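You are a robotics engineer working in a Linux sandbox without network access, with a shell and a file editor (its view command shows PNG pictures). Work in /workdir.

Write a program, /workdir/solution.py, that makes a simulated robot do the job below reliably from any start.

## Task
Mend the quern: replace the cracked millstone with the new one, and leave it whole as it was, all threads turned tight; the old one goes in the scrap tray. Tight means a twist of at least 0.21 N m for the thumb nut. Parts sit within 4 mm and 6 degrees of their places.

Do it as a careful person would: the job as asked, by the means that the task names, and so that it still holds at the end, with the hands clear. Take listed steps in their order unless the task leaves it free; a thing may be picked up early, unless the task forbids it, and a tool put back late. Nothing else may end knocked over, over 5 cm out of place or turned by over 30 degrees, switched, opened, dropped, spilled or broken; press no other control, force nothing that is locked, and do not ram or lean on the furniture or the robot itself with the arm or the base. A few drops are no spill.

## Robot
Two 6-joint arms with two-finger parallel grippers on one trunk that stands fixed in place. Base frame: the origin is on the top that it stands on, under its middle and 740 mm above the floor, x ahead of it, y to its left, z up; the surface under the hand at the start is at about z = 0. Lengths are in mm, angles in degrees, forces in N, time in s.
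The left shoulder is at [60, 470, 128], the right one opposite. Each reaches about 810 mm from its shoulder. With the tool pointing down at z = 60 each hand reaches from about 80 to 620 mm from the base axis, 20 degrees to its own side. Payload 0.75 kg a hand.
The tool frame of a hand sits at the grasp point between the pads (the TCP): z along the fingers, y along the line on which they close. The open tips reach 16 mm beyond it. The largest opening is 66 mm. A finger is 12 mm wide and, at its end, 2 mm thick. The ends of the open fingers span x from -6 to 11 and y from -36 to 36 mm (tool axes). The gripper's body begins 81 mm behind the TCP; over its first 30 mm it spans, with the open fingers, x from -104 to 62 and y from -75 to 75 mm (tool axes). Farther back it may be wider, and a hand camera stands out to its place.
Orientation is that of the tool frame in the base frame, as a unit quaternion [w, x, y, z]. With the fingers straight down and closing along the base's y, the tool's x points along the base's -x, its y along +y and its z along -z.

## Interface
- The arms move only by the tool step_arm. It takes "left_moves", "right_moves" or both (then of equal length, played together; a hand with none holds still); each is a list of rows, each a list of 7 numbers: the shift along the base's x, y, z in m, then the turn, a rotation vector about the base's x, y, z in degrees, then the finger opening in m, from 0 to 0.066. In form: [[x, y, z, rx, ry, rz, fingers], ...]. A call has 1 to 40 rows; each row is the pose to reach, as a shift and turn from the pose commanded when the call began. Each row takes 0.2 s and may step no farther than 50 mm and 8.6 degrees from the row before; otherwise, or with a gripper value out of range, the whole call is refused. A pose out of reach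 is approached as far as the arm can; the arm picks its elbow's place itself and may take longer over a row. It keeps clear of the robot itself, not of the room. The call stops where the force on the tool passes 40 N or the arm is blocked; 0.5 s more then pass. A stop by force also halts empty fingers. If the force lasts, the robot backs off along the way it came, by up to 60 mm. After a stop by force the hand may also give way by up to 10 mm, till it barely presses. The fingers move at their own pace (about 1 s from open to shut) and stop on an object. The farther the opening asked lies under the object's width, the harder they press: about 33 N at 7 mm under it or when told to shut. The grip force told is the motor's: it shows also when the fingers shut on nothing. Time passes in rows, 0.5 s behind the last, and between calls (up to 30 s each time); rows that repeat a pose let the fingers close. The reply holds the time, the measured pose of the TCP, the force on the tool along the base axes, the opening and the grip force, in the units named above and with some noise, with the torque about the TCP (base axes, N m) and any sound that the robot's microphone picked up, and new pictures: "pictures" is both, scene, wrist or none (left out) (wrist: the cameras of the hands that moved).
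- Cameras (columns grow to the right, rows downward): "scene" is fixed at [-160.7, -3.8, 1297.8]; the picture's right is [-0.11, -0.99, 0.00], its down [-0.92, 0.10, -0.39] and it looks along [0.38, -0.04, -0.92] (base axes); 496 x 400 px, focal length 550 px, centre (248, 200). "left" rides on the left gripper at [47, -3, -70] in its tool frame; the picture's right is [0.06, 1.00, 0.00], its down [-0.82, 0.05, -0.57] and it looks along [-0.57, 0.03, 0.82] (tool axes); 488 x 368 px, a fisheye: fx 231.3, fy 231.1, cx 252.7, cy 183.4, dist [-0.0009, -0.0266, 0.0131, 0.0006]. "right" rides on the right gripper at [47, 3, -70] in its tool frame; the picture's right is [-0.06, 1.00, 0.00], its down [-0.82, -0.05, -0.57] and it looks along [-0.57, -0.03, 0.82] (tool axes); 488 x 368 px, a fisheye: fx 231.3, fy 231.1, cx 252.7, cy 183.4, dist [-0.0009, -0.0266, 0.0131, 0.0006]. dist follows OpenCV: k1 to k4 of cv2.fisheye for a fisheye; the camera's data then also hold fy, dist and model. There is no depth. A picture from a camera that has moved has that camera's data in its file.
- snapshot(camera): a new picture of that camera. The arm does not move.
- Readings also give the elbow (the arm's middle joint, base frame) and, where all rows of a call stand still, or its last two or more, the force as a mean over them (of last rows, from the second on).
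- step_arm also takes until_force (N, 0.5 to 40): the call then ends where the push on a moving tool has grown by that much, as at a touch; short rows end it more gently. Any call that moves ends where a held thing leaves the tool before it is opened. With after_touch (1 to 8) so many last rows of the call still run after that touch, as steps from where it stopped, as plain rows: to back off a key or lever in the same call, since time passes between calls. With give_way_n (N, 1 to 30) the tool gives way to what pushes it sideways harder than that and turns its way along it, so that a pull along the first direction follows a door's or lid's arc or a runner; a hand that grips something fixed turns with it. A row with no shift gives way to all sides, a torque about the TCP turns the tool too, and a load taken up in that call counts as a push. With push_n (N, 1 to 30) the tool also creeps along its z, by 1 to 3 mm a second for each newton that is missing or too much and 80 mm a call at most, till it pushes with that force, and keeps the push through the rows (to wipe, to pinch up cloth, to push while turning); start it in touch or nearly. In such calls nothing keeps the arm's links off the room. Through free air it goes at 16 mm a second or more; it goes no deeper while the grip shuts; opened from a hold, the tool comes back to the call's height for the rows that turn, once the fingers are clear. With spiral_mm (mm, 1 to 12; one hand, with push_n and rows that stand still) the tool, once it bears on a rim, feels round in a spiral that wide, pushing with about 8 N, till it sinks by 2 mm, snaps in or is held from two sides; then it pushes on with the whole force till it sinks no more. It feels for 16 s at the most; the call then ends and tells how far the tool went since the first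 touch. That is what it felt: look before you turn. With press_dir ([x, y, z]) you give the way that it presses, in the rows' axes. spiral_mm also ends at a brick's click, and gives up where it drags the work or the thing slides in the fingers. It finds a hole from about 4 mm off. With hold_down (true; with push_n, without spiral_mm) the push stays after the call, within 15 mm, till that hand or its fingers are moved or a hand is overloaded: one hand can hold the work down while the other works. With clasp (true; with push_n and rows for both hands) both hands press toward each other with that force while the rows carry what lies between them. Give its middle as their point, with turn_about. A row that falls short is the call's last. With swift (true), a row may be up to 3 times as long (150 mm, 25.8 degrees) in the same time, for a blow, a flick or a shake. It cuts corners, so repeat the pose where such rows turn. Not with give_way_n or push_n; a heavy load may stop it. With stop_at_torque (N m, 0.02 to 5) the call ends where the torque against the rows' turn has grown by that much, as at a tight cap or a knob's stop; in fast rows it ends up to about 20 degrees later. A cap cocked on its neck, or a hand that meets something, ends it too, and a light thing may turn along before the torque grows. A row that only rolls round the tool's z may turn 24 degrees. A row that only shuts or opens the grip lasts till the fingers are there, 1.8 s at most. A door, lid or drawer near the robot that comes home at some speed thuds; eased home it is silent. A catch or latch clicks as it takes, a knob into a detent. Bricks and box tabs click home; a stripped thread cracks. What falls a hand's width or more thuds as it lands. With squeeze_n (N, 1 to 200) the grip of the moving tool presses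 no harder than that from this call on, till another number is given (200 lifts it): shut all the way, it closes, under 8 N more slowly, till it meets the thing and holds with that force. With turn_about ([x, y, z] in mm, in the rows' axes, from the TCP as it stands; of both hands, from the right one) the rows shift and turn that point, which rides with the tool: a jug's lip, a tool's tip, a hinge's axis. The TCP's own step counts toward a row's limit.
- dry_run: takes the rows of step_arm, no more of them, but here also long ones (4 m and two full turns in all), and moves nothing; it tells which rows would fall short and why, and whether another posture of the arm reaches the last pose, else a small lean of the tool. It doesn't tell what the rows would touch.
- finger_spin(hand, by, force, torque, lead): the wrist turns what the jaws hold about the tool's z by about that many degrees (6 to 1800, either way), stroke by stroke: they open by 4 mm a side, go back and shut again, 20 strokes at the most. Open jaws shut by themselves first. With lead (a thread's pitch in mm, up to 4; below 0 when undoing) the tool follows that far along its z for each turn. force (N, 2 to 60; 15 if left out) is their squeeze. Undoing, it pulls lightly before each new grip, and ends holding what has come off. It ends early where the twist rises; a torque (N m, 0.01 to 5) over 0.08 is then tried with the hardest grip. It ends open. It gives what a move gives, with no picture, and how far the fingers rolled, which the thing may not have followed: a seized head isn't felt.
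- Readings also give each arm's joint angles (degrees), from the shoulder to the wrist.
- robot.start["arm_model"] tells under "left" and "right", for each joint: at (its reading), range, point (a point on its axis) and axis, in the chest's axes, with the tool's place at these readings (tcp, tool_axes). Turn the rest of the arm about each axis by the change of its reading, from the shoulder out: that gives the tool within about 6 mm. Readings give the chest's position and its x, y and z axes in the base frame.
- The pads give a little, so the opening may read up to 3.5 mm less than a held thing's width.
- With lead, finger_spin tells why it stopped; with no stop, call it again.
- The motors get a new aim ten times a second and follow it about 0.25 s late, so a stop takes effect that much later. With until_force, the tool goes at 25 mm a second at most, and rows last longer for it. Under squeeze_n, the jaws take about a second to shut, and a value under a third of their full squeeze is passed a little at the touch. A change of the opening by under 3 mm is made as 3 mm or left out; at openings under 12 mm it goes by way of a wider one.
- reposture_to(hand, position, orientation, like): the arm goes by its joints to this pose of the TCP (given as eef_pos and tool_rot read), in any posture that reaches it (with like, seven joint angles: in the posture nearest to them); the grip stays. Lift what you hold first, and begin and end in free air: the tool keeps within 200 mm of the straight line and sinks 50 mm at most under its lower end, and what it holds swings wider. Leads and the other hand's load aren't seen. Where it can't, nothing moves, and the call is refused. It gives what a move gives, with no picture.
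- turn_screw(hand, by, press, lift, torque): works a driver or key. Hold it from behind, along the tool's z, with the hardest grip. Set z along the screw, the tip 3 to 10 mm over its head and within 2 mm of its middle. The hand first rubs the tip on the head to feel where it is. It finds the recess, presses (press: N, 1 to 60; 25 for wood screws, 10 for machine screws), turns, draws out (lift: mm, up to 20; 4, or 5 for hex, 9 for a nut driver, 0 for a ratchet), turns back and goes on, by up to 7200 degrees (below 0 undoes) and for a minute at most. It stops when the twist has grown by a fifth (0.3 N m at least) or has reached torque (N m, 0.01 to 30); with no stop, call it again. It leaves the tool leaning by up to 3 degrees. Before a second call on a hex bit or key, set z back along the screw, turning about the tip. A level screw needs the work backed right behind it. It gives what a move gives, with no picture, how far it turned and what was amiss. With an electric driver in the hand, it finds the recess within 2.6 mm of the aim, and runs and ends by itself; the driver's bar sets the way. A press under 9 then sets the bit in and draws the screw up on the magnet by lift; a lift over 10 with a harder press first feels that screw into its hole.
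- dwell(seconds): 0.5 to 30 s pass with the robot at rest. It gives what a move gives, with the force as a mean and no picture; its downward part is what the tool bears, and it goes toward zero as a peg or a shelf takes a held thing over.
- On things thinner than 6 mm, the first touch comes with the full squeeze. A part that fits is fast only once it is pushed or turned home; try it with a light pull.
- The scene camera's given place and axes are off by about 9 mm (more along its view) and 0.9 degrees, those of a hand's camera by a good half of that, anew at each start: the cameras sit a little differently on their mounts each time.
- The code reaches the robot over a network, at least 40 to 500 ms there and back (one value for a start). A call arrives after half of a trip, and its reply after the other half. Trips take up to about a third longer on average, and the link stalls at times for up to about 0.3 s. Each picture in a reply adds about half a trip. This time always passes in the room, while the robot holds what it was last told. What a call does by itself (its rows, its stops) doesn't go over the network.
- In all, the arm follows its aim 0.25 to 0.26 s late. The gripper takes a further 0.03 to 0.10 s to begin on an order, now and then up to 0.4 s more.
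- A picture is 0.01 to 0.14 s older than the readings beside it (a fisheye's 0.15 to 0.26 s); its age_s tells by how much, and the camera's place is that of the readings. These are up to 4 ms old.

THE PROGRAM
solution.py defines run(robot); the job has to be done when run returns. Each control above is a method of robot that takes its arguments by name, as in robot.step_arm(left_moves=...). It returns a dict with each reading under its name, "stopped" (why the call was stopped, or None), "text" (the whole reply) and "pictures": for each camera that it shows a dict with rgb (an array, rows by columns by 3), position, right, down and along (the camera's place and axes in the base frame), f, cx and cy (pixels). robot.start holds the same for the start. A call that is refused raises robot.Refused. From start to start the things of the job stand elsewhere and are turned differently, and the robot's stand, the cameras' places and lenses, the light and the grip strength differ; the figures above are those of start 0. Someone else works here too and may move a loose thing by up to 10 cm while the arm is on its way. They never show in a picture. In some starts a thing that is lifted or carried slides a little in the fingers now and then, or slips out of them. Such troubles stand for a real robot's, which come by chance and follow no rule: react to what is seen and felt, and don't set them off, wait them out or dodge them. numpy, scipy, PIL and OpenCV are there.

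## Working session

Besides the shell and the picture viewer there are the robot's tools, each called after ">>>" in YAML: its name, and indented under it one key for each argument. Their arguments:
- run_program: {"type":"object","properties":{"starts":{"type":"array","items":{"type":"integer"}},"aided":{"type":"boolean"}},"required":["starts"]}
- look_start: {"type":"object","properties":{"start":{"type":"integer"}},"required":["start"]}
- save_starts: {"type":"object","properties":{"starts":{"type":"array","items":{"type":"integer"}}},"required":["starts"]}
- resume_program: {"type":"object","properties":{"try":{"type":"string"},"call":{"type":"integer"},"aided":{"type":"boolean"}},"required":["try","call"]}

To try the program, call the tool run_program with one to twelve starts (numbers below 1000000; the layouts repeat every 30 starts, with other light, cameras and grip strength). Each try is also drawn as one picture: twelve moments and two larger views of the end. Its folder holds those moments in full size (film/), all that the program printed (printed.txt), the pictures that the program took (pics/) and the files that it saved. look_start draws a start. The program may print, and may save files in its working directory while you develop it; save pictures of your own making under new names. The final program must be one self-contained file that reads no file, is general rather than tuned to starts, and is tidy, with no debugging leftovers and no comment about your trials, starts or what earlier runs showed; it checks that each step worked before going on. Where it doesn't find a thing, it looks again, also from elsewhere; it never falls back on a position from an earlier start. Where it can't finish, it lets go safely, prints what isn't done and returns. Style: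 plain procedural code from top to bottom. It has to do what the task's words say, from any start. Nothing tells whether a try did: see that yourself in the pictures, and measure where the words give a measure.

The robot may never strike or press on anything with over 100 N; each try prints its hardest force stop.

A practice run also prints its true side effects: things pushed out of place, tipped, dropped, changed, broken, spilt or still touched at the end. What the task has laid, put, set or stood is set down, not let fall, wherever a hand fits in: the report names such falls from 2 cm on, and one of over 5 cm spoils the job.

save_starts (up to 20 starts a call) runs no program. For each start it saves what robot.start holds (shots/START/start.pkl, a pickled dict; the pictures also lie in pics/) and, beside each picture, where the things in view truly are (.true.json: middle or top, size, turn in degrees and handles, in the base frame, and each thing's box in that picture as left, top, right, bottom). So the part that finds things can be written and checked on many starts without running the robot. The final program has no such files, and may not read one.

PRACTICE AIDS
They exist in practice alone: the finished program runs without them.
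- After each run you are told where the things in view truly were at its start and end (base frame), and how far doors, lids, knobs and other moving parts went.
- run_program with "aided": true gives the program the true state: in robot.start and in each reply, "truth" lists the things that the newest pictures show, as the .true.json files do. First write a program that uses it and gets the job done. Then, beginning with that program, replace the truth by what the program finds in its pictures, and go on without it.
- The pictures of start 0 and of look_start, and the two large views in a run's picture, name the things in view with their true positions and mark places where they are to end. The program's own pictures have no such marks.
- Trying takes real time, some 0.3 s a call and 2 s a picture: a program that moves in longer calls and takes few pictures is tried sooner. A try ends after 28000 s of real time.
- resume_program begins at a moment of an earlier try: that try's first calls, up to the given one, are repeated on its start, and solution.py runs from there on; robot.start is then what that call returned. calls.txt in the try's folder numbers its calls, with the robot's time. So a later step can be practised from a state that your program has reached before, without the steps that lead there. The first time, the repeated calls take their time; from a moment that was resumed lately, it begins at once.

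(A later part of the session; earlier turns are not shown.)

```bash
cd /workdir && cat src/e_calib.py src/f_parts.py hx.py
```

```text
# ---------------------------------------------------------------- self-calibration

def finger_pairs(arm, views, mount, reach):
    """Pairs the ends of the open fingers with edges in a blend of the views, where only they stand still."""
    blend = cv2.GaussianBlur(np.float32(np.percentile([view.rgb for view in views], 70, axis=0)), (0, 0), 0.7)
    found = [segment(*(np.array(FINGER_END) + [0, OPEN / 2, 0]) * [1, side, 1], 30) for side in (-1, 1)]
    P, along = np.vstack([e[0][3:-3] for e in found]), np.vstack([e[1][3:-3] for e in found])
    pixels, normals = pixels_and_normals(views[0].lens, inv(mount), P, along)
    edge, weight = nearest_edges(blend, pixels, normals, reach)
    return P, edge, normals, weight


def adjust(views, fits):
    """Finds the joint offsets and camera mounts of both arms and the quern's pose that explain the views.

    fits holds for each view the quern's pose in that camera's frame."""
    arms = list(S.arms.values())
    mounts, quern = [arm.mount for arm in arms], S.base.at
    bends = [bend(view.arm, view.q) for view in views]
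    spread = np.r_[np.tile([1.5, 1.5, 1.5, 3, 3, 6, 6, 6, 6, 0.5, 0.5, 0.5], 2), 50, 50, 20]

    def unpack(x):
        placed = [step(x[12 * k + 6:12 * k + 12]) @ mount for k, mount in enumerate(mounts)]
        base = quern @ pose((x[24], x[25], 0), (0, 0, x[26]))
        eyes = [forward(view.arm, view.q + x[12 * k:12 * k + 6] + sag)[0] @ placed[k]
                for view, sag in zip(views, bends) for k in [HANDS.index(view.arm.name)]]
        return placed, base, eyes

    def pose_errors(x):
        _, base, eyes = unpack(x)
        errors = [gap(eye @ fit @ up(80), base @ up(80)) * [1, 1, 1, 2, 2, 2] for eye, fit in zip(eyes, fits)]
        return np.r_[np.ravel(errors), x / spread]

    def edge_errors(x):
        placed, base, eyes = unpack(x)
        errors = [misfit(view.lens, inv(eye) @ base, p) * p[3] for view, eye, p in zip(views, eyes, pairs)]
        errors += [misfit(own[0].lens, inv(mount), p) * p[3] for own, mount, p in zip(by_arm, placed, tips)]
        return np.concatenate(errors + [x / spread])

    x = least_squares(pose_errors, np.zeros(27), loss="soft_l1", max_nfev=12).x
    by_arm = [[view for view in views if view.arm is arm] for arm in arms]
    for reach in (6, 4, 2, 2):
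        placed, base, eyes = unpack(x)
        for view, eye in zip(views, eyes):
            view.at = eye
        pairs = [match(view, S.whole.solids, base, reach) for view in views]
        tips = [finger_pairs(arm, own, mount, reach + 1) for arm, own, mount in zip(arms, by_arm, placed)]
        x = least_squares(edge_errors, x, loss="cauchy", f_scale=reach / 3, max_nfev=4).x
    placed, S.base.at, eyes = unpack(x)
    for k, arm in enumerate(arms):
        arm.offsets, arm.mount = x[12 * k:12 * k + 6], placed[k]
        arm.at = true_pose(arm, arm.q)
    for view, eye in zip(views, eyes):
        view.at = eye
    return [np.mean((abs(misfit(view.lens, inv(view.at) @ S.base.at, p)) < 1) & (p[3] > 0.2)) for view, p in zip(views, pairs)]


def viewpoint(arm, target, lean, roll, swing, distance):
    """A tool pose that points at the target from a distance, leaning at least so much."""
    for lean in np.arange(lean, 50, 3):
        T = pose(target) @ spin(swing) @ pose(-target) @ aim(arm, target, lean, roll)
        T = T @ up(-max(distance, (220 - target[2]) / -T[2, 2]))
        if joints_for(arm, T) is not None:
            return T
    return None


def find_quern():
    """The whole quern's rough pose in the scene camera's picture, and that view."""
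    for _ in range(3):
        view = photo()
        guesses = around(view, S.whole, np.array([300, 0, BOARD_Z]), 190)
        T, sure = search(view, S.whole, guesses, [30, 30, 0.1, 0.1, 0.1, 10])
        if sure > 0.45:
            return T, view
    raise Stuck("the quern was not found")


def calibrate():
    """Looks at the quern from all round with each hand, and finds where the hands and the quern truly are."""
    for _ in range(3):
        S.base.at, overview = find_quern()
        rough, views, fits = S.base.at, [], []
        guesses = [rough @ pose((x, y, z), (0, 0, yaw)) for x in (-28, 0, 28) for y in (-28, 0, 28)
                   for z in (-14, 0, 14) for yaw in (-7, 0, 7)]
        for arm in S.arms.values():
            for angles in VIEWPOINTS:
                T = viewpoint(arm, put(rough, (0, 0, 90)), *angles)
                if T is None:
                    continue
                glide(arm, T, 35)
                view = photo(arm)
                fit, sure = search(view, S.whole, guesses, [20, 20, 20, 6, 6, 8])
                if sure > 0.3:
                    views.append(view)
                    fits.append(inv(view.at) @ fit)
            withdraw(arm)
        if min(sum(view.arm is arm for view in views) for arm in S.arms.values()) >= 6:
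            shares = adjust(views, fits)
            if np.sort(shares)[1] > 0.45:
                S.scene_fix = pose(S.base.at[:3, 3] - rough[:3, 3]) @ S.scene_fix
                return views, shares
    raise Stuck("the hands could not be calibrated on the quern")


# ---------------------------------------------------------------- the parts

def make_part(name, solids, marks, tint, period, **grasp):
    """marks: points that show its colour; tint: mean and spread of log red/green and log blue/green.

    It is held at the height anchor on its axis by the tool's point pad, across its width."""
    return SimpleNamespace(name=name, solids=solids, marks=np.array(marks, float), tint=np.array(tint),
                           period=period, at=None, mounted=False, **grasp)


def stacked(*layers):
    """The solids of parts that sit on one axis, each at its height."""
    return [(*solid[:-2], solid[-2] + z, solid[-1] + z) for solids, z in layers for solid in solids]


def make_parts():
    red, face = [(1.25, -0.6), (0.4, 0.7)], circle(0, 0, 34, 23, 12)[0]
    bar = np.array([(-70, 0, 14), (-63, 9, 14), (-63, -9, 14), (-55, 0, 14), (-30, 0, 7), (30, 0, 7), (48, 0, 7)])
    neck = dict(anchor=37, pad=(3, 0, 6), width=24, hang=48, seat=STONE_SEAT)
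    S.base = make_part("quern base", BASE, circle(0, 0, 72, 26, 12)[0], [(0.6, -0.9), (0.3, 0.5)], 90)
    S.old = make_part("cracked millstone", STONE, face, [(0.2, -0.65), (0.2, 0.3)], 90, **neck)
    S.new = make_part("new millstone", STONE, face, [(-0.02, 0.0), (0.12, 0.15)], 90, **neck)
    S.crank = make_part("crank", CRANK, bar, red, 360, anchor=18, pad=(2.5, 0, 0), width=30, hang=26, seat=CRANK_SEAT)
    S.nut = make_part("thumb nut", NUT, circle(0, 0, 9.5, 12.5, 8)[0], [(0.28, -1.3), (0.2, 0.7)], 15,
                      anchor=19.5, pad=(0.8, 0, 0), width=30, hang=21, seat=NUT_SEAT)
    S.tray = make_part("scrap tray", TRAY, circle(0, 0, 48, 4, 12)[0], [(0.02, -0.08), (0.12, 0.15)], 90)
    whole = stacked((BASE, 0), (STONE, STONE_SEAT), (CRANK, CRANK_SEAT), (NUT, NUT_SEAT))
    S.whole = make_part("quern", whole, bar + [0, 0, CRANK_SEAT], red, 360)
    S.parts = [S.base, S.old, S.new, S.crank, S.nut, S.tray]


def screens(part):
    """The other parts, which may hide some of this one."""
    return [(p.solids, p.at) for p in S.parts if p is not part and p is not S.tray and p.at is not None]


def track_quern(view):
    """Follows the quern, which slides easily, with all that sits on it. Tells whether it was seen."""
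    T, sure = refine([view], BASE, S.base.at, [4, 4, 2, 0.2, 0.2, 3], screens(S.base))
    if sure < 0.55:
        guesses = around(view, S.base, S.base.at[:3, 3], 100)
        T, sure = max((T, sure), search(view, S.base, guesses, [8, 8, 2, 0.2, 0.2, 8]), key=lambda fit: fit[1])
    if sure < 0.4:
        return False
    T = pose(T[:3, 3], (0, 0, yaw_of(S.base.at) + wrap(yaw_of(T) - yaw_of(S.base.at), 90)))
    for part in S.parts:
        if part.mounted:
            part.at = T @ inv(S.base.at) @ part.at
    S.base.at = T
    return True


def observe(view, part, spread, radius=0.0):
    """Updates a part's pose from a view, searching that far round its last place if need be."""
    T, share = refine([view], part.solids, part.at, spread, screens(part))
    best = T, share * min(1, 2.5 * painted(view, part, T))
    if best[1] < 0.65:
        guesses = [part.at] + (around(view, part, part.at[:3, 3], radius) if radius else [])
        best = max(best, search(view, part, guesses, spread, screens(part)), key=lambda fit: fit[1])
    log(part.name, "seen %.2f" % best[1], show(best[0]), "change", gap(best[0], part.at))
    if best[1] > 0.45:
        part.at = best[0]
    return best[1] > 0.45


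def overview():
    """A view from the scene camera, with the hands out of the way."""
    for arm in S.arms.values():
        withdraw(arm)
    return photo()


def spot(view, part):
    """Finds a loose part anywhere in the scene camera's view."""
    guesses = [T for T in around(view, part, np.array([260, 0, BOARD_Z]), 450) if -20 < T[0, 3] < 540]
    T, sure = search(view, part, guesses, [30, 30, 0.1, 0.1, 0.1, 10])
    log(part.name, "spotted %.2f" % sure, show(T))
    if sure > 0.35:
        part.at = T
    return sure > 0.35


def free_places(view, arm):
    """A free place on the board for the crank and one for the nut, within the arm's reach."""
    x, y = np.meshgrid(np.arange(80.0, 520, 4), np.arange(-460.0, 460, 4), indexing="ij")
    P = np.stack([x, y, 0 * x + BOARD_Z], -1)
    pixels = project(view.lens, put(inv(view.at), P))
    colour = cv2.remap(cv2.GaussianBlur(view.rgb, (0, 0), 1), np.float32(pixels), None, cv2.INTER_LINEAR)
    blue = np.log((colour[..., 2] + 4) / (colour[..., 0] + 4))
    distance = np.linalg.norm(P - S.base.at[:3, 3], axis=2)
    board = np.percentile(blue[abs(distance - 125) < 10], 70)
    free = cv2.morphologyEx(np.uint8(blue > board - 0.2), cv2.MORPH_CLOSE, np.ones((2, 2)))
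    room = 4 * cv2.distanceTransform(np.pad(free, 1), cv2.DIST_L2, 5)[1:-1, 1:-1]
    reach = np.linalg.norm(P[..., :2] - arm.points[0][:2], axis=2)
    cost = 0.02 * distance + 0.5 * (175 - distance).clip(0) + (reach - 500).clip(0) + (200 - reach).clip(0) + (x - 440).clip(0)
    options = []
    for yaw in np.arange(0, 180, 15):
        along = spin(yaw)[:2, 0] / 4
        fit = np.min([np.roll(room, np.round(k * along).astype(int), (0, 1)) - margin
                      for k, margin in ((-65, 20), (-30, 15), (0, 28), (30, 15), (65, 20))], 0).clip(None, 25) - cost
        for index in np.argsort(-fit, None)[:200:20]:
            crank = pose(P.reshape(-1, 3)[index], (0, 0, yaw))
            local = put(inv(crank), P)
            beside = np.hypot((abs(local[..., 0]) - 65).clip(0), local[..., 1]) - 20
            nut = (np.minimum(room, beside) - 20).clip(None, 25) - cost
            options.append((min(fit.flat[index], nut.max()) + 0.1 * (fit.flat[index] + nut.max()), crank,
                            pose(P.reshape(-1, 3)[nut.argmax()])))
    return max(options, key=lambda option: option[0])


"""dev harness: logging proxy, checkpoints, truth comparison"""
import sys, pickle, time, copy, os
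sys.path.insert(0, '/workdir')
import numpy as np
import core
from core import *
np.set_printoptions(precision=1, suppress=True, linewidth=200)
class Proxy:
    def __init__(s, robot):
        s.r = robot; s.start = robot.start; s.Refused = robot.Refused; s.n = 0; s.log = []; s.T = {}; s.f = open('log.txt', 'w'); s.last = robot.start; s.t0 = time.time(); s.cpu = time.process_time()
        s.note(robot.start)
    def note(s, r):
        for t in r.get('truth') or []: s.T[t['name']] = t
    def __getattr__(s, name):
        def f(**kw):
            r = getattr(s.r, name)(**kw); s.n += 1; s.note(r)
            if 'time' in r: s.last = r
            s.log.append((s.n, name, kw, dict(r)))
            h = 'left' if 'left_moves' in kw or kw.get('hand') == 'left' else 'right' if 'right_moves' in kw or kw.get('hand') == 'right' else None
            line = f"{s.n} {name} t={r.get('time')} " + ' '.join(f'{k}={v}' for k, v in kw.items() if not k.endswith('_moves') and k not in ('pictures', 'position', 'orientation'))
            if h:
                a = copy.copy(S.arms[h]); read_arm(a, r)
                line += f" {h[0]} rows={len(kw.get(h+'_moves', []))} at={a.at[:3,3]} tilt={gap(a.at, spin(yaw_of(a.at)+180)@DOWN)[3:5]} j7={a.q[5]:.1f} F={r[h+'_wrist_force']} T={r[h+'_torque']} w={r[h+'_grip_width']}/{r[h+'_grip_force']}"
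            if r.get('stopped'): line += ' STOPPED ' + r['stopped']
            for l in r['text'].split('\n'):
                k = l.split(':')[0]
                if not (k.startswith(('time', 'chest', 'left_', 'right_', 'taken', 'stopped')) or 'joints allow' in k): line += ' # ' + l
            print(line, file=s.f, flush=True)
            return r
        return f
def log(*a):
    print('   ', *a, file=S.robot.f, flush=True)
def say(*a):
    print(*a); log(*a)
def tr(*names):
    for n in names:
        t = S.robot.T.get(n)
        if t: log('truth', n, t['centre'], 'yaw', t['yaw'], 'tilt', t['tilt'])
def save(name):
    d = {k: v for k, v in S.__dict__.items() if k != 'robot'}
    pickle.dump((S.robot.n, d), open(f'ck_{name}.pkl', 'wb')); say('CHECKPOINT', name, S.robot.n)
def load(robot, path):
    n, d = pickle.load(open('/workdir/runs/' + path, 'rb')); S.__dict__.update(d); S.robot = Proxy(robot); S.robot.n = n
def finish():
    pickle.dump((S.robot.start, S.robot.log), open('log.pkl', 'wb'))
    say('calls', S.robot.n, 'real', round(time.time() - S.robot.t0), 'cpu', round(time.process_time() - S.robot.cpu))
def show(T): return f"{T[:3,3]} yaw {yaw_of(T):.1f} tilt {tilt_of(T):.1f}"
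def draw(view, items, scale=3):
    im = cv2.resize(view.rgb[:, :, ::-1].copy(), None, fx=scale, fy=scale, interpolation=cv2.INTER_CUBIC).clip(0,255)
    im = (255*(im/255.)**0.7).astype(np.uint8)
    m=cv2.resize(view.clear,None,fx=scale,fy=scale,interpolation=cv2.INTER_NEAREST)
    cv2.drawContours(im,cv2.findContours(m,cv2.RETR_LIST,cv2.CHAIN_APPROX_NONE)[0],-1,(255,0,255),1)
    for px, col in items:
        for x, y in px:
            if abs(x) < 2000 and abs(y) < 2000: cv2.circle(im, (int(round((x+.5)*scale-.5)), int(round((y+.5)*scale-.5))), 1, col, -1)
    return im
core.log = log; core.show = show; core.say = say; core.tr = tr; core.save = save
VIEWS = []
_photo = core.photo
def photo(arm=None):
    v = _photo(arm); v.n = S.robot.n; v.state = {p.name: (None if p.at is None else p.at.copy(), p.mounted) for p in S.parts}; v.tool = None if arm is None else arm.at.copy()
    VIEWS.append(v); return v
core.photo = photo
_finish = finish
def finish():
    pickle.dump([copy.copy(v) for v in VIEWS], open('views.pkl', 'wb')); _finish()
```

View /workdir/start0/pics/000_scene.png

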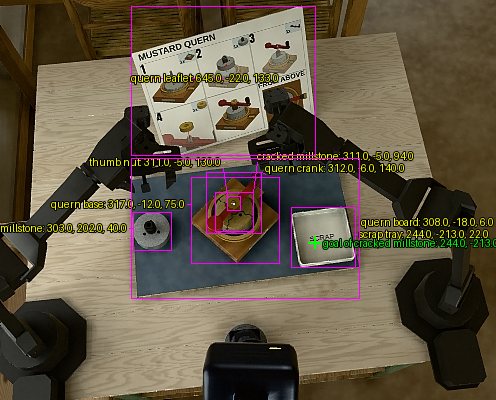

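```bash
cd /workdir && cat solution.py; ls runs; ls runs/013_start0 runs/012_start0 runs/011_start0; cat mont.py; cat shots/0/pics/000_scene.true.json | head -c 3000; nproc
```

```text
import sys; sys.path.insert(0, '/workdir')
from hx import *
def run(robot):
    S.robot = Proxy(robot); S.scene_fix = np.eye(4); make_parts()
    S.arms = {h: make_arm(h, robot.start) for h in HANDS}
    try:
        for arm in S.arms.values():
            glide(arm, aim(arm, (290, 450 * np.sign(arm.points[0][1]), 250)), 35)
        photo()
    finally:
        finish()
002_start1
003_start0
004_start0
005_start0
006_start0
007_start0
007_start1
007_start6
008_start0
009_start0
009_start3
010_start0
011_start0
012_start0
013_start0
014_start1
014_start10
014_start11
014_start13
014_start15
014_start17
014_start19
014_start2
014_start3
014_start5
014_start6
014_start7
runs/011_start0:
calls.txt
film
film.png
log.pkl
log.txt
printed.txt
rec.pkl
solution.py

runs/012_start0:
calls.txt
film
film.png
log.pkl
log.txt
printed.txt
rec.pkl
solution.py

runs/013_start0:
calls.txt
ck_off.pkl
ck_stroke0.pkl
ck_stroke1.pkl
ck_stroke2.pkl
ck_stroke3.pkl
ck_stroke4.pkl
ck_stroke5.pkl
ck_stroke6.pkl
film
film.png
log.pkl
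log.txt
pics
printed.txt
solution.py
views.pkl
import sys,cv2,numpy as np,glob
def mont(files,out,cols=3,scale=1.0,crop=None,label=True):
    ims=[]
    for f in files:
        im=cv2.imread(f)
        if crop: im=im[crop[1]:crop[3],crop[0]:crop[2]]
        im=cv2.resize(im,None,fx=scale,fy=scale,interpolation=cv2.INTER_CUBIC)
        if label: cv2.putText(im,'/'.join(f.split('/')[-3:]).replace('/pics','').replace('.png',''),(4,14),0,0.45,(0,255,255),1)
        ims.append(im)
    h=max(i.shape[0] for i in ims); w=max(i.shape[1] for i in ims)
    ims=[cv2.copyMakeBorder(i,0,h-i.shape[0],0,w-i.shape[1],0) for i in ims]
    while len(ims)%cols: ims.append(np.zeros_like(ims[0]))
    cv2.imwrite(out,np.vstack([np.hstack(ims[i:i+cols]) for i in range(0,len(ims),cols)]))
if __name__=='__main__':
    import argparse
    a=argparse.ArgumentParser(); a.add_argument('f',nargs='+'); a.add_argument('-o',default='v/a.png'); a.add_argument('-c',type=int,default=3); a.add_argument('-s',type=float,default=1); a.add_argument('-x',type=int,nargs=4)
    a=a.parse_args(); mont(a.f,a.o,a.c,a.s,a.x)
{"time_s": 0.0, "things": [{"name": "quern base", "centre": [317.0, -12.0, 75.0], "size": [175.0, 156.0, 128.0], "yaw": -48.0, "tilt": 0, "foot_top_z": [11.0, 139.0], "box": [191, 177, 279, 263]}, {"name": "millstone", "centre": [303.0, 202.0, 40.0], "size": [90.0, 90.0, 58.0], "yaw": 93.0, "tilt": 0, "foot_top_z": [11.0, 69.0], "box": [133, 212, 171, 250]}, {"name": "quern crank", "centre": [312.0, -6.0, 140.0], "size": [170.0, 38.0, 49.0], "yaw": -48.0, "tilt": 0, "foot_top_z": [115.0, 164.0], "box": [206, 172, 261, 233]}, {"name": "thumb nut", "centre": [311.0, -5.0, 130.0], "size": [30.0, 30.0, 13.0], "yaw": -48.0, "tilt": 0, "foot_top_z": [124.0, 137.0], "box": [227, 196, 240, 210]}, {"name":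 "cracked millstone", "centre": [311.0, -5.0, 94.0], "size": [90.0, 90.0, 58.0], "yaw": -48.0, "tilt": 0, "foot_top_z": [65.0, 123.0], "box": [215, 192, 253, 231]}, {"name": "scrap", "top": [244.0, -213.0, 15.0], "size": [129.0, 129.0], "yaw": -88.0}, {"name": "scrap tray", "centre": [244.0, -213.0, 22.0], "size": [135.0, 135.0, 22.0], "yaw": -88.0, "tilt": 0, "foot_top_z": [11.0, 33.0], "box": [291, 207, 355, 267]}, {"name": "quern board", "centre": [308.0, -18.0, 6.0], "size": [540.0, 310.0, 11.0], "yaw": -88.0, "tilt": 0, "foot_top_z": [0.0, 11.0], "box": [131, 158, 359, 298]}, {"name": "quern leaflet", "centre": [645.0, -22.0, 133.0], "size": [420.0, 193.0, 265.0], "yaw": -77.0, "tilt": 0, "foot_top_z": [0.0, 265.0], "box": [131, 6, 315, 155]}]}2
```

```bash
cd /workdir && cat runs/013_start0/solution.py; cut -c1-230 runs/013_start0/log.txt | tail -90
```

```text
import sys; sys.path.insert(0, '/workdir')
from hx import *
def run(robot):
    load(robot, '010_start0/ck_cal.pkl')
    try:
        arm = S.arms['right']; c = S.base.at[:3, 3]
        glide(arm, reach_for(arm, (c[0], c[1], 215)), 35)
        arm.fingers = 44
        glide(arm, aim(arm, (c[0], c[1], 165)))
        roll(arm, -165 - rolled(arm))
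        z = 142.5; views = []
        for k in range(8):
            T = pose((c[0], c[1], z), (0, 0, yaw_of(arm.at) + 180)) @ DOWN
            if k == 0: glide(arm, T, 8)
            log('settled', settle(arm, T, 0.8, 1.2), gap(T, arm.at))
            views.append(photo(arm)); tr('thumb nut', 'quern crank', 'quern base')
            grip(arm, 0, 20)
            roll(arm, 165 - rolled(arm))
            views.append(photo(arm)); tr('thumb nut', 'quern crank', 'quern base')
            z0 = arm.at[2, 3]; here = arm.at
            glide(arm, up(10) @ arm.at, 4); say(k, 'rose', arm.at[2, 3] - z0, arm.width)
            views.append(photo(arm)); tr('thumb nut', 'quern crank', 'quern base')
            if arm.at[2, 3] - z0 > 5: break
            glide(arm, here, 8)
            grip(arm, 44)
            roll(arm, -165 - rolled(arm))
            z = S.robot.T['thumb nut']['centre'][2] + 12
            save(f'stroke{k}')
        glide(arm, up(25) @ arm.at, 4); views.append(photo(arm)); tr('thumb nut', 'quern crank', 'quern base')
        save('off')
        pickle.dump(views, open('views.pkl', 'wb'))
    finally:
        finish()
    CHECKPOINT stroke4 178
179 step_arm t=318.8  r rows=2 at=[310.1  -4.6 148.6] tilt=[-0.1 -0.3] j7=165.1 F=[4.5, 6.9, 0.1] T=[0.05, -0.05, 0.01] w=44.4/0.0
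    settled True [-0.2  0.2  0.4  0.1  0.3  0.1]
180 dwell t=319.9 seconds=0.5
181 snapshot t=None camera=right
    truth thumb nut [310.0, -5.0, 137.0] yaw 156.0 tilt 0
    truth quern crank [312.0, -7.0, 140.0] yaw -48.0 tilt 0
    truth quern base [317.0, -12.0, 75.0] yaw -48.0 tilt 0
182 step_arm t=321.7 squeeze_n=20 r rows=2 at=[309.3  -5.3 146.9] tilt=[-0.3  0.1] j7=165.1 F=[2.4, 5.5, 0.4] T=[-0.03, 0.02, 0.0] w=28.5/18.1
183 step_arm t=324.2  r rows=9 at=[307.6  -5.  147.9] tilt=[-0.3  0.1] j7=0.3 F=[0.6, 3.9, 0.3] T=[-0.12, -0.1, -0.01] w=28.5/18.1
184 step_arm t=326.6  r rows=9 at=[306.5  -6.2 148.4] tilt=[-0.5  0.4] j7=-164.7 F=[1.6, 3.9, 2.9] T=[-0.19, 0.04, -0.02] w=28.5/18.1
185 dwell t=327.7 seconds=0.5
186 snapshot t=None camera=right
    truth thumb nut [308.0, -7.0, 139.0] yaw 127.0 tilt 0
    truth quern crank [310.0, -8.0, 140.0] yaw -46.0 tilt 0
    truth quern base [315.0, -13.0, 75.0] yaw -46.0 tilt 0
187 step_arm t=329.4  r rows=4 at=[306.6  -6.1 148.5] tilt=[-1.2  0.7] j7=-164.7 F=[-3.6, -7.0, -8.2] T=[0.16, -0.09, -0.06] w=28.4/17.8
    5 rose 0.09143537693853432 28.4
188 dwell t=330.5 seconds=0.5
189 snapshot t=None camera=right
    truth thumb nut [308.0, -7.0, 139.0] yaw 127.0 tilt 0
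    truth quern crank [310.0, -8.0, 140.0] yaw -46.0 tilt 0
    truth quern base [315.0, -13.0, 75.0] yaw -46.0 tilt 0
190 step_arm t=331.9  r rows=3 at=[306.6  -6.2 148.6] tilt=[-0.9  0.7] j7=-164.8 F=[3.3, 7.7, -0.1] T=[-0.16, 0.1, -0.05] w=28.4/17.8
191 step_arm t=333.1 squeeze_n=200 r rows=2 at=[307.8  -6.9 153.9] tilt=[-0.4  0.2] j7=-165.4 F=[0.9, 2.2, -1.4] T=[0.03, 0.0, -0.02] w=44.4/0.1
192 step_arm t=335.6  r rows=9 at=[308.1  -6.4 155.2] tilt=[-0.1  0.2] j7=-0.7 F=[4.3, 6.5, 0.6] T=[-0.07, 0.02, 0.01] w=44.4/0.0
193 step_arm t=338.0  r rows=9 at=[307.8  -7.2 157.6] tilt=[-0.1  0.1] j7=164.5 F=[-0.1, 0.3, -0.4] T=[0.0, -0.04, 0.03] w=44.4/0.1
    CHECKPOINT stroke5 193
194 step_arm t=339.3  r rows=3 at=[310.   -5.8 157.6] tilt=[ 0.4 -0.4] j7=164.6 F=[-3.2, -5.7, -1.5] T=[-0.1, -0.01, 0.06] w=44.4/0.0
195 step_arm t=340.5  r rows=3 at=[310.4  -3.8 153.7] tilt=[ 0.5 -0.3] j7=164.7 F=[-2.1, -3.1, -0.1] T=[-0.02, -0.02, -0.01] w=44.4/0.1
196 step_arm t=341.6  r rows=2 at=[310.2  -3.9 151.8] tilt=[ 0.4 -0.1] j7=164.3 F=[0.5, 1.3, 1.3] T=[-0.11, 0.03, 0.0] w=44.4/0.0
    settled True [-0.3 -0.5 -0.8 -0.4  0.1 -0.2]
197 dwell t=342.7 seconds=0.5
198 snapshot t=None camera=right
    truth thumb nut [308.0, -7.0, 139.0] yaw 127.0 tilt 0
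    truth quern crank [310.0, -8.0, 140.0] yaw -46.0 tilt 0
    truth quern base [315.0, -13.0, 75.0] yaw -46.0 tilt 0
199 step_arm t=344.7 squeeze_n=20 r rows=2 at=[307.8  -3.7 149.4] tilt=[-0.1  0.2] j7=164.3 F=[-3.1, -3.2, 2.2] T=[0.02, -0.02, 0.05] w=28.4/18.3
200 step_arm t=347.4  r rows=9 at=[307.   -6.7 149.5] tilt=[-1.   0.5] j7=-0.1 F=[-6.8, -11.2, 1.8] T=[-0.18, -0.08, -0.01] w=28.4/17.5
201 step_arm t=349.8  r rows=9 at=[308.6  -4.1 149.7] tilt=[-0.3  0.3] j7=-164.6 F=[-3.7, -5.5, -0.3] T=[-0.01, -0.04, -0.01] w=28.4/17.8
202 dwell t=350.9 seconds=0.5
203 snapshot t=None camera=right
    truth thumb nut [309.0, -6.0, 140.0] yaw 96.0 tilt 1
    truth quern crank [310.0, -8.0, 140.0] yaw -46.0 tilt 0
    truth quern base [315.0, -13.0, 75.0] yaw -46.0 tilt 0
204 step_arm t=352.6  r rows=4 at=[308.7  -3.6 153.6] tilt=[-0.4  0.4] j7=-165.0 F=[-2.9, -5.4, -2.5] T=[0.08, -0.03, 0.0] w=28.4/17.3
    6 rose 3.884585996255936 28.4
205 dwell t=353.7 seconds=0.5
206 snapshot t=None camera=right
    truth thumb nut [309.0, -5.0, 144.0] yaw 96.0 tilt 1
    truth quern crank [310.0, -8.0, 140.0] yaw -46.0 tilt 0
    truth quern base [315.0, -13.0, 75.0] yaw -46.0 tilt 0
207 step_arm t=355.1  r rows=3 at=[309.3  -3.2 154.5] tilt=[0.1 0. ] j7=-165.0 F=[3.3, 6.7, 5.0] T=[-0.12, 0.08, 0.0] w=28.4/17.8
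208 step_arm t=356.4 squeeze_n=200 r rows=2 at=[309.5  -3.3 150.1] tilt=[-0.2  0. ] j7=-165.0 F=[4.3, 8.3, 0.7] T=[-0.07, 0.09, -0.01] w=44.4/0.1
209 step_arm t=359.0  r rows=9 at=[309.   -3.6 151.9] tilt=[-0.1  0.2] j7=-0.2 F=[1.0, 2.6, -0.5] T=[0.03, -0.02, 0.01] w=44.4/0.0
210 step_arm t=361.4  r rows=9 at=[309.   -3.7 152.4] tilt=[-0.1  0.1] j7=165.0 F=[1.5, 1.9, -0.9] T=[0.0, -0.06, 0.0] w=44.4/0.0
    CHECKPOINT stroke6 210
211 step_arm t=362.5  r rows=2 at=[311.1  -4.9 152.3] tilt=[-0.   0.1] j7=165.0 F=[3.5, 6.7, 1.8] T=[-0.07, -0.01, -0.01] w=44.4/0.0
212 step_arm t=363.5  r rows=2 at=[311.1  -5.  151.8] tilt=[-0.1  0.1] j7=164.7 F=[3.5, 6.6, 1.6] T=[-0.07, 0.05, -0.01] w=44.4/0.1
213 step_arm t=364.5  r rows=2 at=[310.4  -6.6 151.6] tilt=[-0.6  0.1] j7=164.7 F=[-0.4, -0.8, -1.9] T=[0.11, -0.03, 0.01] w=44.4/0.2
214 step_arm t=365.6  r rows=2 at=[310.1  -4.7 152.4] tilt=[-0.2 -0.2] j7=165.3 F=[-0.4, -0.4, -1.4] T=[0.02, -0.02, 0.03] w=44.4/0.2
    settled True [-0.2  0.2 -0.4  0.2  0.2  0.4]
215 dwell t=366.7 seconds=0.5
216 snapshot t=None camera=right
    truth thumb nut [308.0, -6.0, 140.0] yaw 95.0 tilt 0
    truth quern crank [310.0, -8.0, 140.0] yaw -46.0 tilt 0
    truth quern base [315.0, -13.0, 75.0] yaw -46.0 tilt 0
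217 step_arm t=368.6 squeeze_n=20 r rows=2 at=[307.7  -3.1 153.1] tilt=[-0. -0.] j7=165.4 F=[2.9, 4.1, 0.7] T=[-0.09, 0.09, 0.03] w=28.4/17.4
218 step_arm t=371.2  r rows=9 at=[290.9   4.4 153.6] tilt=[0.5 0.7] j7=77.8 F=[-2.7, -5.8, -1.4] T=[0.13, 0.0, 0.0] w=0.0/25.7 STOPPED stopped in row 5 (right hand): the held thing left the tool; the commanded pose is now the mea
219 step_arm t=373.6  r rows=9 at=[285.    8.7 146.3] tilt=[1.3 0.4] j7=-87.0 F=[-0.6, 4.4, -0.3] T=[0.1, -0.07, -0.01] w=0.0/25.7
220 dwell t=374.8 seconds=0.5
221 snapshot t=None camera=right
    truth thumb nut [308.0, -6.0, 139.0] yaw 17.0 tilt 0
    truth quern crank [310.0, -8.0, 140.0] yaw -46.0 tilt 0
    truth quern base [315.0, -13.0, 75.0] yaw -46.0 tilt 0
222 step_arm t=376.4  r rows=4 at=[286.4   6.8 153.7] tilt=[1.2 0.5] j7=-87.4 F=[-2.4, -1.6, -2.3] T=[0.11, -0.01, -0.04] w=0.0/25.9
    7 rose 7.210519650465699 0.0
223 dwell t=377.6 seconds=0.5
224 snapshot t=None camera=right
    truth thumb nut [308.0, -6.0, 139.0] yaw 17.0 tilt 0
    truth quern crank [310.0, -8.0, 140.0] yaw -46.0 tilt 0
    truth quern base [315.0, -13.0, 75.0] yaw -46.0 tilt 0
225 step_arm t=380.0  r rows=8 at=[289.8   3.4 184.1] tilt=[1.7 0.1] j7=-87.3 F=[-2.1, -5.1, -2.5] T=[0.07, -0.02, 0.01] w=0.0/25.7
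226 dwell t=381.1 seconds=0.5
227 snapshot t=None camera=right
    truth thumb nut [308.0, -6.0, 139.0] yaw 17.0 tilt 0
    truth quern crank [310.0, -8.0, 140.0] yaw -46.0 tilt 0
    truth quern base [315.0, -13.0, 75.0] yaw -46.0 tilt 0
    CHECKPOINT off 227
    calls 227 real 311 cpu 1
```

```bash
cd /workdir && ls runs/013_start0/pics runs/013_start0/film; ls runs/010_start0 runs/010_start0/pics; cat runs/010_start0/solution.py
```

```text
runs/013_start0/film:
00_186s.png
01_197s.png
02_220s.png
03_233s.png
04_246s.png
05_259s.png
06_289s.png
07_306s.png
08_324s.png
09_342s.png
10_381s.png
11_381s.png

runs/013_start0/pics:
118_right.json
118_right.png
124_right.json
124_right.png
127_right.json
127_right.png
136_right.json
136_right.png
141_right.json
141_right.png
145_right.json
145_right.png
156_right.json
156_right.png
161_right.json
161_right.png
164_right.json
164_right.png
178_right.json
178_right.png
183_right.json
183_right.png
186_right.json
186_right.png
199_right.json
199_right.png
205_right.json
205_right.png
208_right.json
208_right.png
215_right.json
215_right.png
221_right.json
221_right.png
224_right.json
224_right.png
234_right.json
234_right.png
239_right.json
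239_right.png
242_right.json
242_right.png
253_right.json
253_right.png
258_right.json
258_right.png
261_right.json
261_right.png
265_right.json
265_right.png
runs/010_start0:
calls.txt
ck_cal.pkl
ck_stroke0.pkl
ck_stroke1.pkl
ck_stroke2.pkl
ck_stroke3.pkl
film
film.png
log.pkl
log.txt
pics
printed.txt
solution.py
views.pkl

runs/010_start0/pics:
000_left.json
000_left.png
000_right.json
000_right.png
000_scene.json
000_scene.png
010_scene.json
010_scene.png
015_left.json
015_left.png
019_left.json
019_left.png
023_left.json
023_left.png
028_left.json
028_left.png
032_left.json
032_left.png
037_left.json
037_left.png
042_left.json
042_left.png
047_left.json
047_left.png
051_left.json
051_left.png
055_left.json
055_left.png
064_right.json
064_right.png
068_right.json
068_right.png
072_right.json
072_right.png
077_right.json
077_right.png
081_right.json
081_right.png
086_right.json
086_right.png
091_right.json
091_right.png
096_right.json
096_right.png
099_right.json
099_right.png
104_right.json
104_right.png
122_right.json
122_right.png
128_right.json
128_right.png
146_right.json
146_right.png
151_right.json
151_right.png
164_right.json
164_right.png
169_right.json
169_right.png
187_right.json
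187_right.png
192_right.json
192_right.png
import sys; sys.path.insert(0, '/workdir')
from hx import *
def run(robot):
    S.robot = Proxy(robot); S.scene_fix = np.eye(4); make_parts()
    S.arms = {h: make_arm(h, robot.start) for h in HANDS}
    try:
        for arm in S.arms.values():
            T = aim(arm, (300, 420 * np.sign(arm.points[0][1]), 250))
            glide(arm, T, 35)
            r = rotvec(T[:3, :3]); a = np.radians(np.linalg.norm(r)) / 2
            call('reposture_to', hand=arm.name, position=T[:3, 3].tolist(), orientation=[float(np.cos(a)), *(np.sin(a) * r / np.linalg.norm(r)).tolist()])
            arm.command = joints_for(arm, T) + bend(arm, arm.q)
            arm.command = inverse(arm, T, arm.command)
            log(arm.command - arm.q)
        views, shares = calibrate()
        pickle.dump(views, open('views.pkl', 'wb'))
        say(np.round(shares, 2).tolist(), show(S.base.at)); tr('thumb nut')
        for arm in S.arms.values(): say(arm.offsets, arm.mount[:3, 3])
        save('cal')
        arm = min(S.arms.values(), key=lambda a: apart(pose(a.points[0]), S.base.at))
        c = S.base.at[:3, 3]
        glide(arm, reach_for(arm, (c[0], c[1], 215)), 35)
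        arm.fingers = 46
        glide(arm, aim(arm, (c[0], c[1], 165), 0, -160))
        z = 142
        for k in range(4):
            T = aim(arm, (c[0], c[1], z), 0, -160)
            glide(arm, T, 8); log('settled', settle(arm, T), gap(T, arm.at))
            v = photo(arm); tr('thumb nut', 'quern crank', 'quern base')
            grip(arm, 0)
            q0 = arm.q.copy()
            for j in range(2):
                send(arm, [arm.q + [0, 0, 0, 0, 0, 8 * i] for i in range(1, 21)])
            log('joints', arm.q - q0)
            v = photo(arm); tr('thumb nut', 'quern crank', 'quern base')
            grip(arm, 46)
            for j in range(2):
                send(arm, [arm.q - [0, 0, 0, 0, 0, 8 * i] for i in range(1, 21)])
            z += 1.5
            save(f'stroke{k}')
    finally:
        finish()
```

```bash
cd /workdir && grep -l finger_spin runs/*/solution.py; grep -h -A3 finger_spin runs/*/calls.txt | cut -c1-400 | head -40; cut -c1-260 runs/012_start0/log.txt | tail -60
```

```text
runs/008_start0/solution.py
23 94.2 s finger_spin
24 94.3 s snapshot
25 94.5 s snapshot
26 130.3 s finger_spin
27 130.4 s snapshot
28 170.3 s finger_spin
29 170.4 s snapshot
30 172.6 s finger_spin
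31 172.8 s snapshot
32 174.9 s finger_spin
33 175.1 s snapshot
34 177.3 s finger_spin
35 177.4 s snapshot
36 179.6 s finger_spin
37 179.7 s snapshot
38 181.9 s finger_spin
39 182.0 s snapshot
40 182.2 s snapshot
197 step_arm t=319.9  r rows=2 at=[307.1 -10.5 189.3] tilt=[-0.2 -0.1] j7=7.5 F=[-2.6, -5.0, -2.5] T=[0.07, -0.02, 0.0] w=66.0/0.1
198 step_arm t=321.0  r rows=2 at=[306.8 -10.1 189.2] tilt=[-0.1  0.1] j7=7.5 F=[-3.1, -5.1, -1.6] T=[0.02, -0.08, 0.03] w=66.0/0.2
199 step_arm t=322.4  r rows=4 at=[307.9  -3.  169.1] tilt=[ 0.2 -0. ] j7=7.6 F=[0.5, 0.5, 2.1] T=[-0.11, 0.02, 0.0] w=66.0/0.1
200 step_arm t=323.5  r rows=2 at=[306.9  -2.7 166.5] tilt=[-0.1 -0. ] j7=7.6 F=[-0.3, -0.7, 0.9] T=[0.02, 0.02, 0.01] w=66.0/0.0
201 step_arm t=324.5  r rows=2 at=[305.1  -4.5 165.1] tilt=[-0.7  0.3] j7=7.4 F=[-0.4, -0.6, -1.3] T=[0.07, -0.02, 0.01] w=66.0/0.0
202 step_arm t=325.6  r rows=2 at=[307.2  -4.  165.4] tilt=[-0.3  0.3] j7=7.3 F=[2.1, 5.8, 0.8] T=[-0.11, 0.03, -0.02] w=66.0/0.1
203 step_arm t=326.7  r rows=2 at=[307.2  -4.  165.8] tilt=[-0.2  0.2] j7=7.7 F=[0.9, 1.7, -1.0] T=[0.01, -0.01, 0.05] w=66.0/0.1
204 step_arm t=328.4  r rows=5 at=[301.2  -6.8 190.5] tilt=[ 0.1 -0.1] j7=7.7 F=[0.1, -0.3, -1.7] T=[0.06, -0.03, 0.04] w=66.0/0.0
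205 step_arm t=329.4  r rows=2 at=[301.   -6.5 191. ] tilt=[ 0.1 -0.2] j7=7.5 F=[0.9, 0.4, -1.9] T=[0.03, -0.03, 0.0] w=66.0/0.1
206 step_arm t=330.5  r rows=2 at=[300.8  -4.3 190.4] tilt=[ 0.7 -0.3] j7=7.5 F=[1.4, 2.7, -0.1] T=[-0.01, -0.02, 0.01] w=66.0/0.1
207 step_arm t=331.5  r rows=2 at=[299.5  -5.7 193.7] tilt=[ 0.4 -0.2] j7=7.6 F=[-2.6, -4.9, -3.6] T=[0.11, -0.02, 0.03] w=66.0/0.0
208 step_arm t=332.5  r rows=2 at=[300.1  -4.6 193.4] tilt=[ 0.7 -0.2] j7=7.5 F=[1.5, 3.2, 1.6] T=[-0.07, 0.05, 0.01] w=66.0/0.1
209 step_arm t=334.2  r rows=5 at=[304.3  -6.5 170.2] tilt=[ 0.2 -0.3] j7=7.2 F=[5.0, 8.1, 2.4] T=[-0.08, 0.07, 0.0] w=66.0/0.0
210 step_arm t=335.2  r rows=2 at=[305.9  -7.6 169.8] tilt=[ 0.3 -0.2] j7=7.4 F=[2.6, 5.6, 0.4] T=[0.02, -0.05, 0.03] w=66.0/0.0
211 step_arm t=336.2  r rows=2 at=[305.   -8.8 167. ] tilt=[-0.3  0.1] j7=7.8 F=[-2.2, -6.5, -1.9] T=[0.04, -0.05, 0.0] w=66.0/0.0
212 step_arm t=337.3  r rows=2 at=[305.9  -7.4 167.2] tilt=[0. 0.] j7=7.5 F=[1.8, 1.8, 1.4] T=[-0.09, 0.05, -0.02] w=66.0/0.1
213 step_arm t=338.3  r rows=2 at=[305.4  -7.8 167.2] tilt=[-0.2  0.1] j7=7.5 F=[1.2, 2.9, 0.2] T=[-0.05, 0.02, 0.02] w=66.0/0.0
    C lat [1.67, 1.19, 1.09, 0.8, 0.6] z [2.11, 1.48, 1.64, 1.78, 1.6] tilt [0.41, 0.17, 0.41, 0.23, 0.3]
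214 step_arm t=339.8  r rows=4 at=[307.3  -5.8 188.7] tilt=[-0.1 -0. ] j7=7.6 F=[-4.3, -7.1, -1.9] T=[0.11, -0.04, -0.01] w=66.0/0.0
215 step_arm t=340.8  r rows=2 at=[311.   -4.5 188. ] tilt=[ 0.3 -0.2] j7=7.3 F=[-1.1, -0.6, 1.4] T=[-0.06, 0.03, -0.02] w=66.0/0.0
216 step_arm t=341.9  r rows=2 at=[311.1  -4.8 191.3] tilt=[ 0.4 -0.2] j7=7.3 F=[-3.4, -7.3, -3.1] T=[0.07, -0.06, -0.04] w=66.0/0.1
217 step_arm t=342.9  r rows=2 at=[311.1  -4.6 191.3] tilt=[ 0.3 -0.2] j7=7.9 F=[0.5, 0.9, 1.2] T=[-0.05, 0.06, 0.03] w=66.0/0.1
218 step_arm t=344.0  r rows=2 at=[309.9  -6.4 191.2] tilt=[-0.2  0.2] j7=7.6 F=[-4.2, -6.9, -2.6] T=[0.07, -0.07, -0.02] w=66.0/0.0
219 step_arm t=345.4  r rows=4 at=[312.6  -1.7 165.9] tilt=[-0.1 -0. ] j7=7.7 F=[4.7, 6.8, 1.2] T=[-0.04, 0.12, -0.02] w=66.0/0.1
220 step_arm t=346.5  r rows=2 at=[312.3  -3.1 164.9] tilt=[-0.4  0.1] j7=7.6 F=[4.0, 7.6, 0.4] T=[0.1, -0.06, -0.01] w=66.0/0.0
221 step_arm t=347.6  r rows=2 at=[311.7  -4.5 165.3] tilt=[-0.8  0.3] j7=7.5 F=[2.8, 5.5, -0.9] T=[0.01, 0.01, -0.05] w=66.0/0.0
222 step_arm t=348.7  r rows=2 at=[312.8  -3.8 170. ] tilt=[ 0.2 -0. ] j7=7.5 F=[4.5, 9.0, 2.6] T=[-0.13, 0.0, 0.03] w=66.0/0.0
223 step_arm t=349.7  r rows=2 at=[311.7  -4.9 166.7] tilt=[-0.1  0.2] j7=7.5 F=[5.1, 9.7, 3.0] T=[-0.13, 0.03, 0.01] w=66.0/0.0
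224 step_arm t=351.1  r rows=4 at=[307.8  -5.5 193.7] tilt=[0.2 0. ] j7=7.7 F=[-4.2, -8.1, -3.5] T=[0.11, -0.03, 0.03] w=66.0/0.0
225 step_arm t=352.2  r rows=2 at=[307.6  -3.3 190.9] tilt=[0.1 0.1] j7=7.6 F=[-2.7, -6.9, -1.4] T=[-0.02, 0.01, -0.03] w=66.0/0.1
226 step_arm t=353.2  r rows=2 at=[308.   -2.2 190.3] tilt=[-0.1 -0.2] j7=7.6 F=[-4.1, -6.5, -2.2] T=[0.02, 0.04, -0.02] w=66.0/0.0
227 step_arm t=354.2  r rows=2 at=[307.5  -2.2 188.1] tilt=[-0.2 -0. ] j7=7.4 F=[-2.4, -5.4, -2.4] T=[0.08, -0.05, 0.01] w=66.0/0.0
228 step_arm t=355.3  r rows=2 at=[307.7  -3.2 188.9] tilt=[-0.2  0.1] j7=7.6 F=[1.1, 1.6, 0.1] T=[-0.02, 0.04, 0.02] w=66.0/0.0
229 step_arm t=356.7  r rows=4 at=[315.4  -0.6 166.2] tilt=[-0.5  0.2] j7=7.3 F=[-1.9, -1.8, 1.4] T=[-0.12, 0.01, 0.05] w=66.0/0.0
230 step_arm t=357.8  r rows=2 at=[315.4   0.  164.5] tilt=[-0.4  0.2] j7=7.6 F=[3.5, 5.9, 1.3] T=[-0.13, 0.0, 0.0] w=66.0/0.0
231 step_arm t=358.8  r rows=2 at=[314.9  -0.1 162.3] tilt=[-0.4  0.5] j7=7.3 F=[3.6, 7.5, 0.4] T=[0.09, -0.02, -0.01] w=66.0/0.0
232 step_arm t=359.9  r rows=2 at=[315.2  -2.  165.9] tilt=[-0.6  0.1] j7=7.3 F=[0.8, 0.1, -1.9] T=[0.13, -0.04, 0.04] w=66.0/0.1
233 step_arm t=361.0  r rows=2 at=[315.2  -1.2 168.6] tilt=[-0.1 -0. ] j7=7.5 F=[2.0, 3.9, 0.3] T=[-0.04, -0.02, 0.0] w=66.0/0.0
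234 step_arm t=362.7  r rows=5 at=[307.1  -8.5 190.6] tilt=[ 0.3 -0.2] j7=8.0 F=[3.5, 6.9, 1.1] T=[0.03, -0.04, 0.0] w=66.0/0.0
235 step_arm t=363.7  r rows=2 at=[306.9  -8.6 192.1] tilt=[ 0.4 -0.3] j7=7.8 F=[4.7, 8.3, 2.6] T=[-0.05, -0.01, 0.0] w=66.0/0.1
236 step_arm t=364.8  r rows=2 at=[305.8 -10.3 191.7] tilt=[-0.1 -0. ] j7=7.5 F=[-1.1, -1.1, -0.2] T=[-0.01, -0.08, 0.0] w=66.0/0.0
237 step_arm t=365.8  r rows=2 at=[306.1 -10.1 190.5] tilt=[-0.1  0.1] j7=7.5 F=[-2.3, -4.4, -2.1] T=[-0.06, -0.01, 0.01] w=66.0/0.1
238 step_arm t=366.8  r rows=2 at=[306.4  -9.6 190.3] tilt=[0. 0.] j7=7.6 F=[0.3, -1.5, 0.8] T=[-0.06, 0.07, 0.03] w=66.0/0.0
239 step_arm t=368.3  r rows=4 at=[308.3  -3.8 170.2] tilt=[ 0.5 -0.2] j7=7.6 F=[0.5, 0.3, 1.3] T=[-0.07, 0.1, 0.0] w=66.0/0.0
240 step_arm t=369.4  r rows=2 at=[308.   -4.4 166.3] tilt=[0. 0.] j7=7.5 F=[-1.3, -3.0, 0.6] T=[0.04, -0.01, -0.02] w=66.0/0.1
241 step_arm t=370.4  r rows=2 at=[307.3  -4.1 165.9] tilt=[-0.1  0.1] j7=7.5 F=[0.4, 0.8, 0.9] T=[0.0, 0.01, 0.02] w=66.0/0.0
242 step_arm t=371.4  r rows=2 at=[307.4  -5.  166.1] tilt=[-0.3  0.1] j7=7.4 F=[3.7, 4.8, 0.8] T=[-0.05, 0.1, -0.01] w=66.0/0.0
243 step_arm t=372.5  r rows=2 at=[305.9  -5.  166.3] tilt=[-0.5  0.2] j7=7.6 F=[-0.3, -0.3, -1.7] T=[0.12, 0.02, 0.01] w=66.0/0.2
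244 step_arm t=374.1  r rows=5 at=[300.7  -5.1 188. ] tilt=[-0.1 -0. ] j7=7.7 F=[1.1, 2.1, -1.5] T=[0.07, -0.05, 0.0] w=66.0/0.0
245 step_arm t=375.2  r rows=2 at=[300.6  -5.6 191.4] tilt=[-0.  -0.1] j7=7.5 F=[-0.4, -1.2, -2.9] T=[0.11, -0.06, -0.04] w=66.0/0.0
246 step_arm t=376.2  r rows=2 at=[300.6  -5.5 191.8] tilt=[ 0.1 -0.2] j7=7.5 F=[3.3, 3.1, -0.5] T=[0.0, 0.02, 0.02] w=66.0/0.0
247 step_arm t=377.2  r rows=2 at=[299.4  -5.5 192.7] tilt=[-0.   0.1] j7=7.6 F=[-2.1, -1.7, -0.3] T=[-0.08, 0.01, 0.02] w=66.0/0.0
248 step_arm t=378.5  r rows=2 at=[300.   -4.5 191.6] tilt=[0.3 0.1] j7=7.3 F=[0.2, -0.4, 0.6] T=[-0.06, 0.05, 0.02] w=66.0/0.1
249 step_arm t=380.2  r rows=5 at=[304.   -5.3 170. ] tilt=[ 0.5 -0.1] j7=7.5 F=[3.9, 7.4, 2.8] T=[-0.07, 0.1, 0.01] w=66.0/0.0
250 step_arm t=381.3  r rows=2 at=[304.9  -6.8 167.7] tilt=[ 0.  -0.2] j7=7.6 F=[1.6, 3.6, -0.2] T=[0.07, 0.03, 0.04] w=66.0/0.1
251 step_arm t=382.3  r rows=2 at=[305.1  -8.1 166.4] tilt=[-0.2  0.1] j7=7.5 F=[2.2, 1.2, 0.8] T=[0.1, -0.08, -0.04] w=66.0/0.1
252 step_arm t=383.4  r rows=2 at=[305.   -8.3 167.6] tilt=[-0.2  0.2] j7=7.5 F=[-0.9, -0.9, -2.1] T=[0.08, -0.12, -0.01] w=66.0/0.1
253 step_arm t=384.4  r rows=2 at=[305.8  -6.8 167.9] tilt=[ 0.2 -0.1] j7=7.3 F=[3.2, 5.5, 0.2] T=[-0.07, 0.02, -0.02] w=66.0/0.2
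    D lat [1.92, 0.7, 0.8, 0.96, 1.05] z [2.12, 2.12, 2.59, 1.77, 1.14] tilt [0.35, 0.32, 0.43, 0.3, 0.27]
    calls 253 real 160 cpu 1
```

```bash
cd /workdir && python3 mont.py runs/013_start0/pics/118_right.png runs/013_start0/pics/124_right.png runs/013_start0/pics/242_right.png runs/013_start0/pics/265_right.png -c 2 -s 1.6 -o v/a.png
```

```text
(no output)
```

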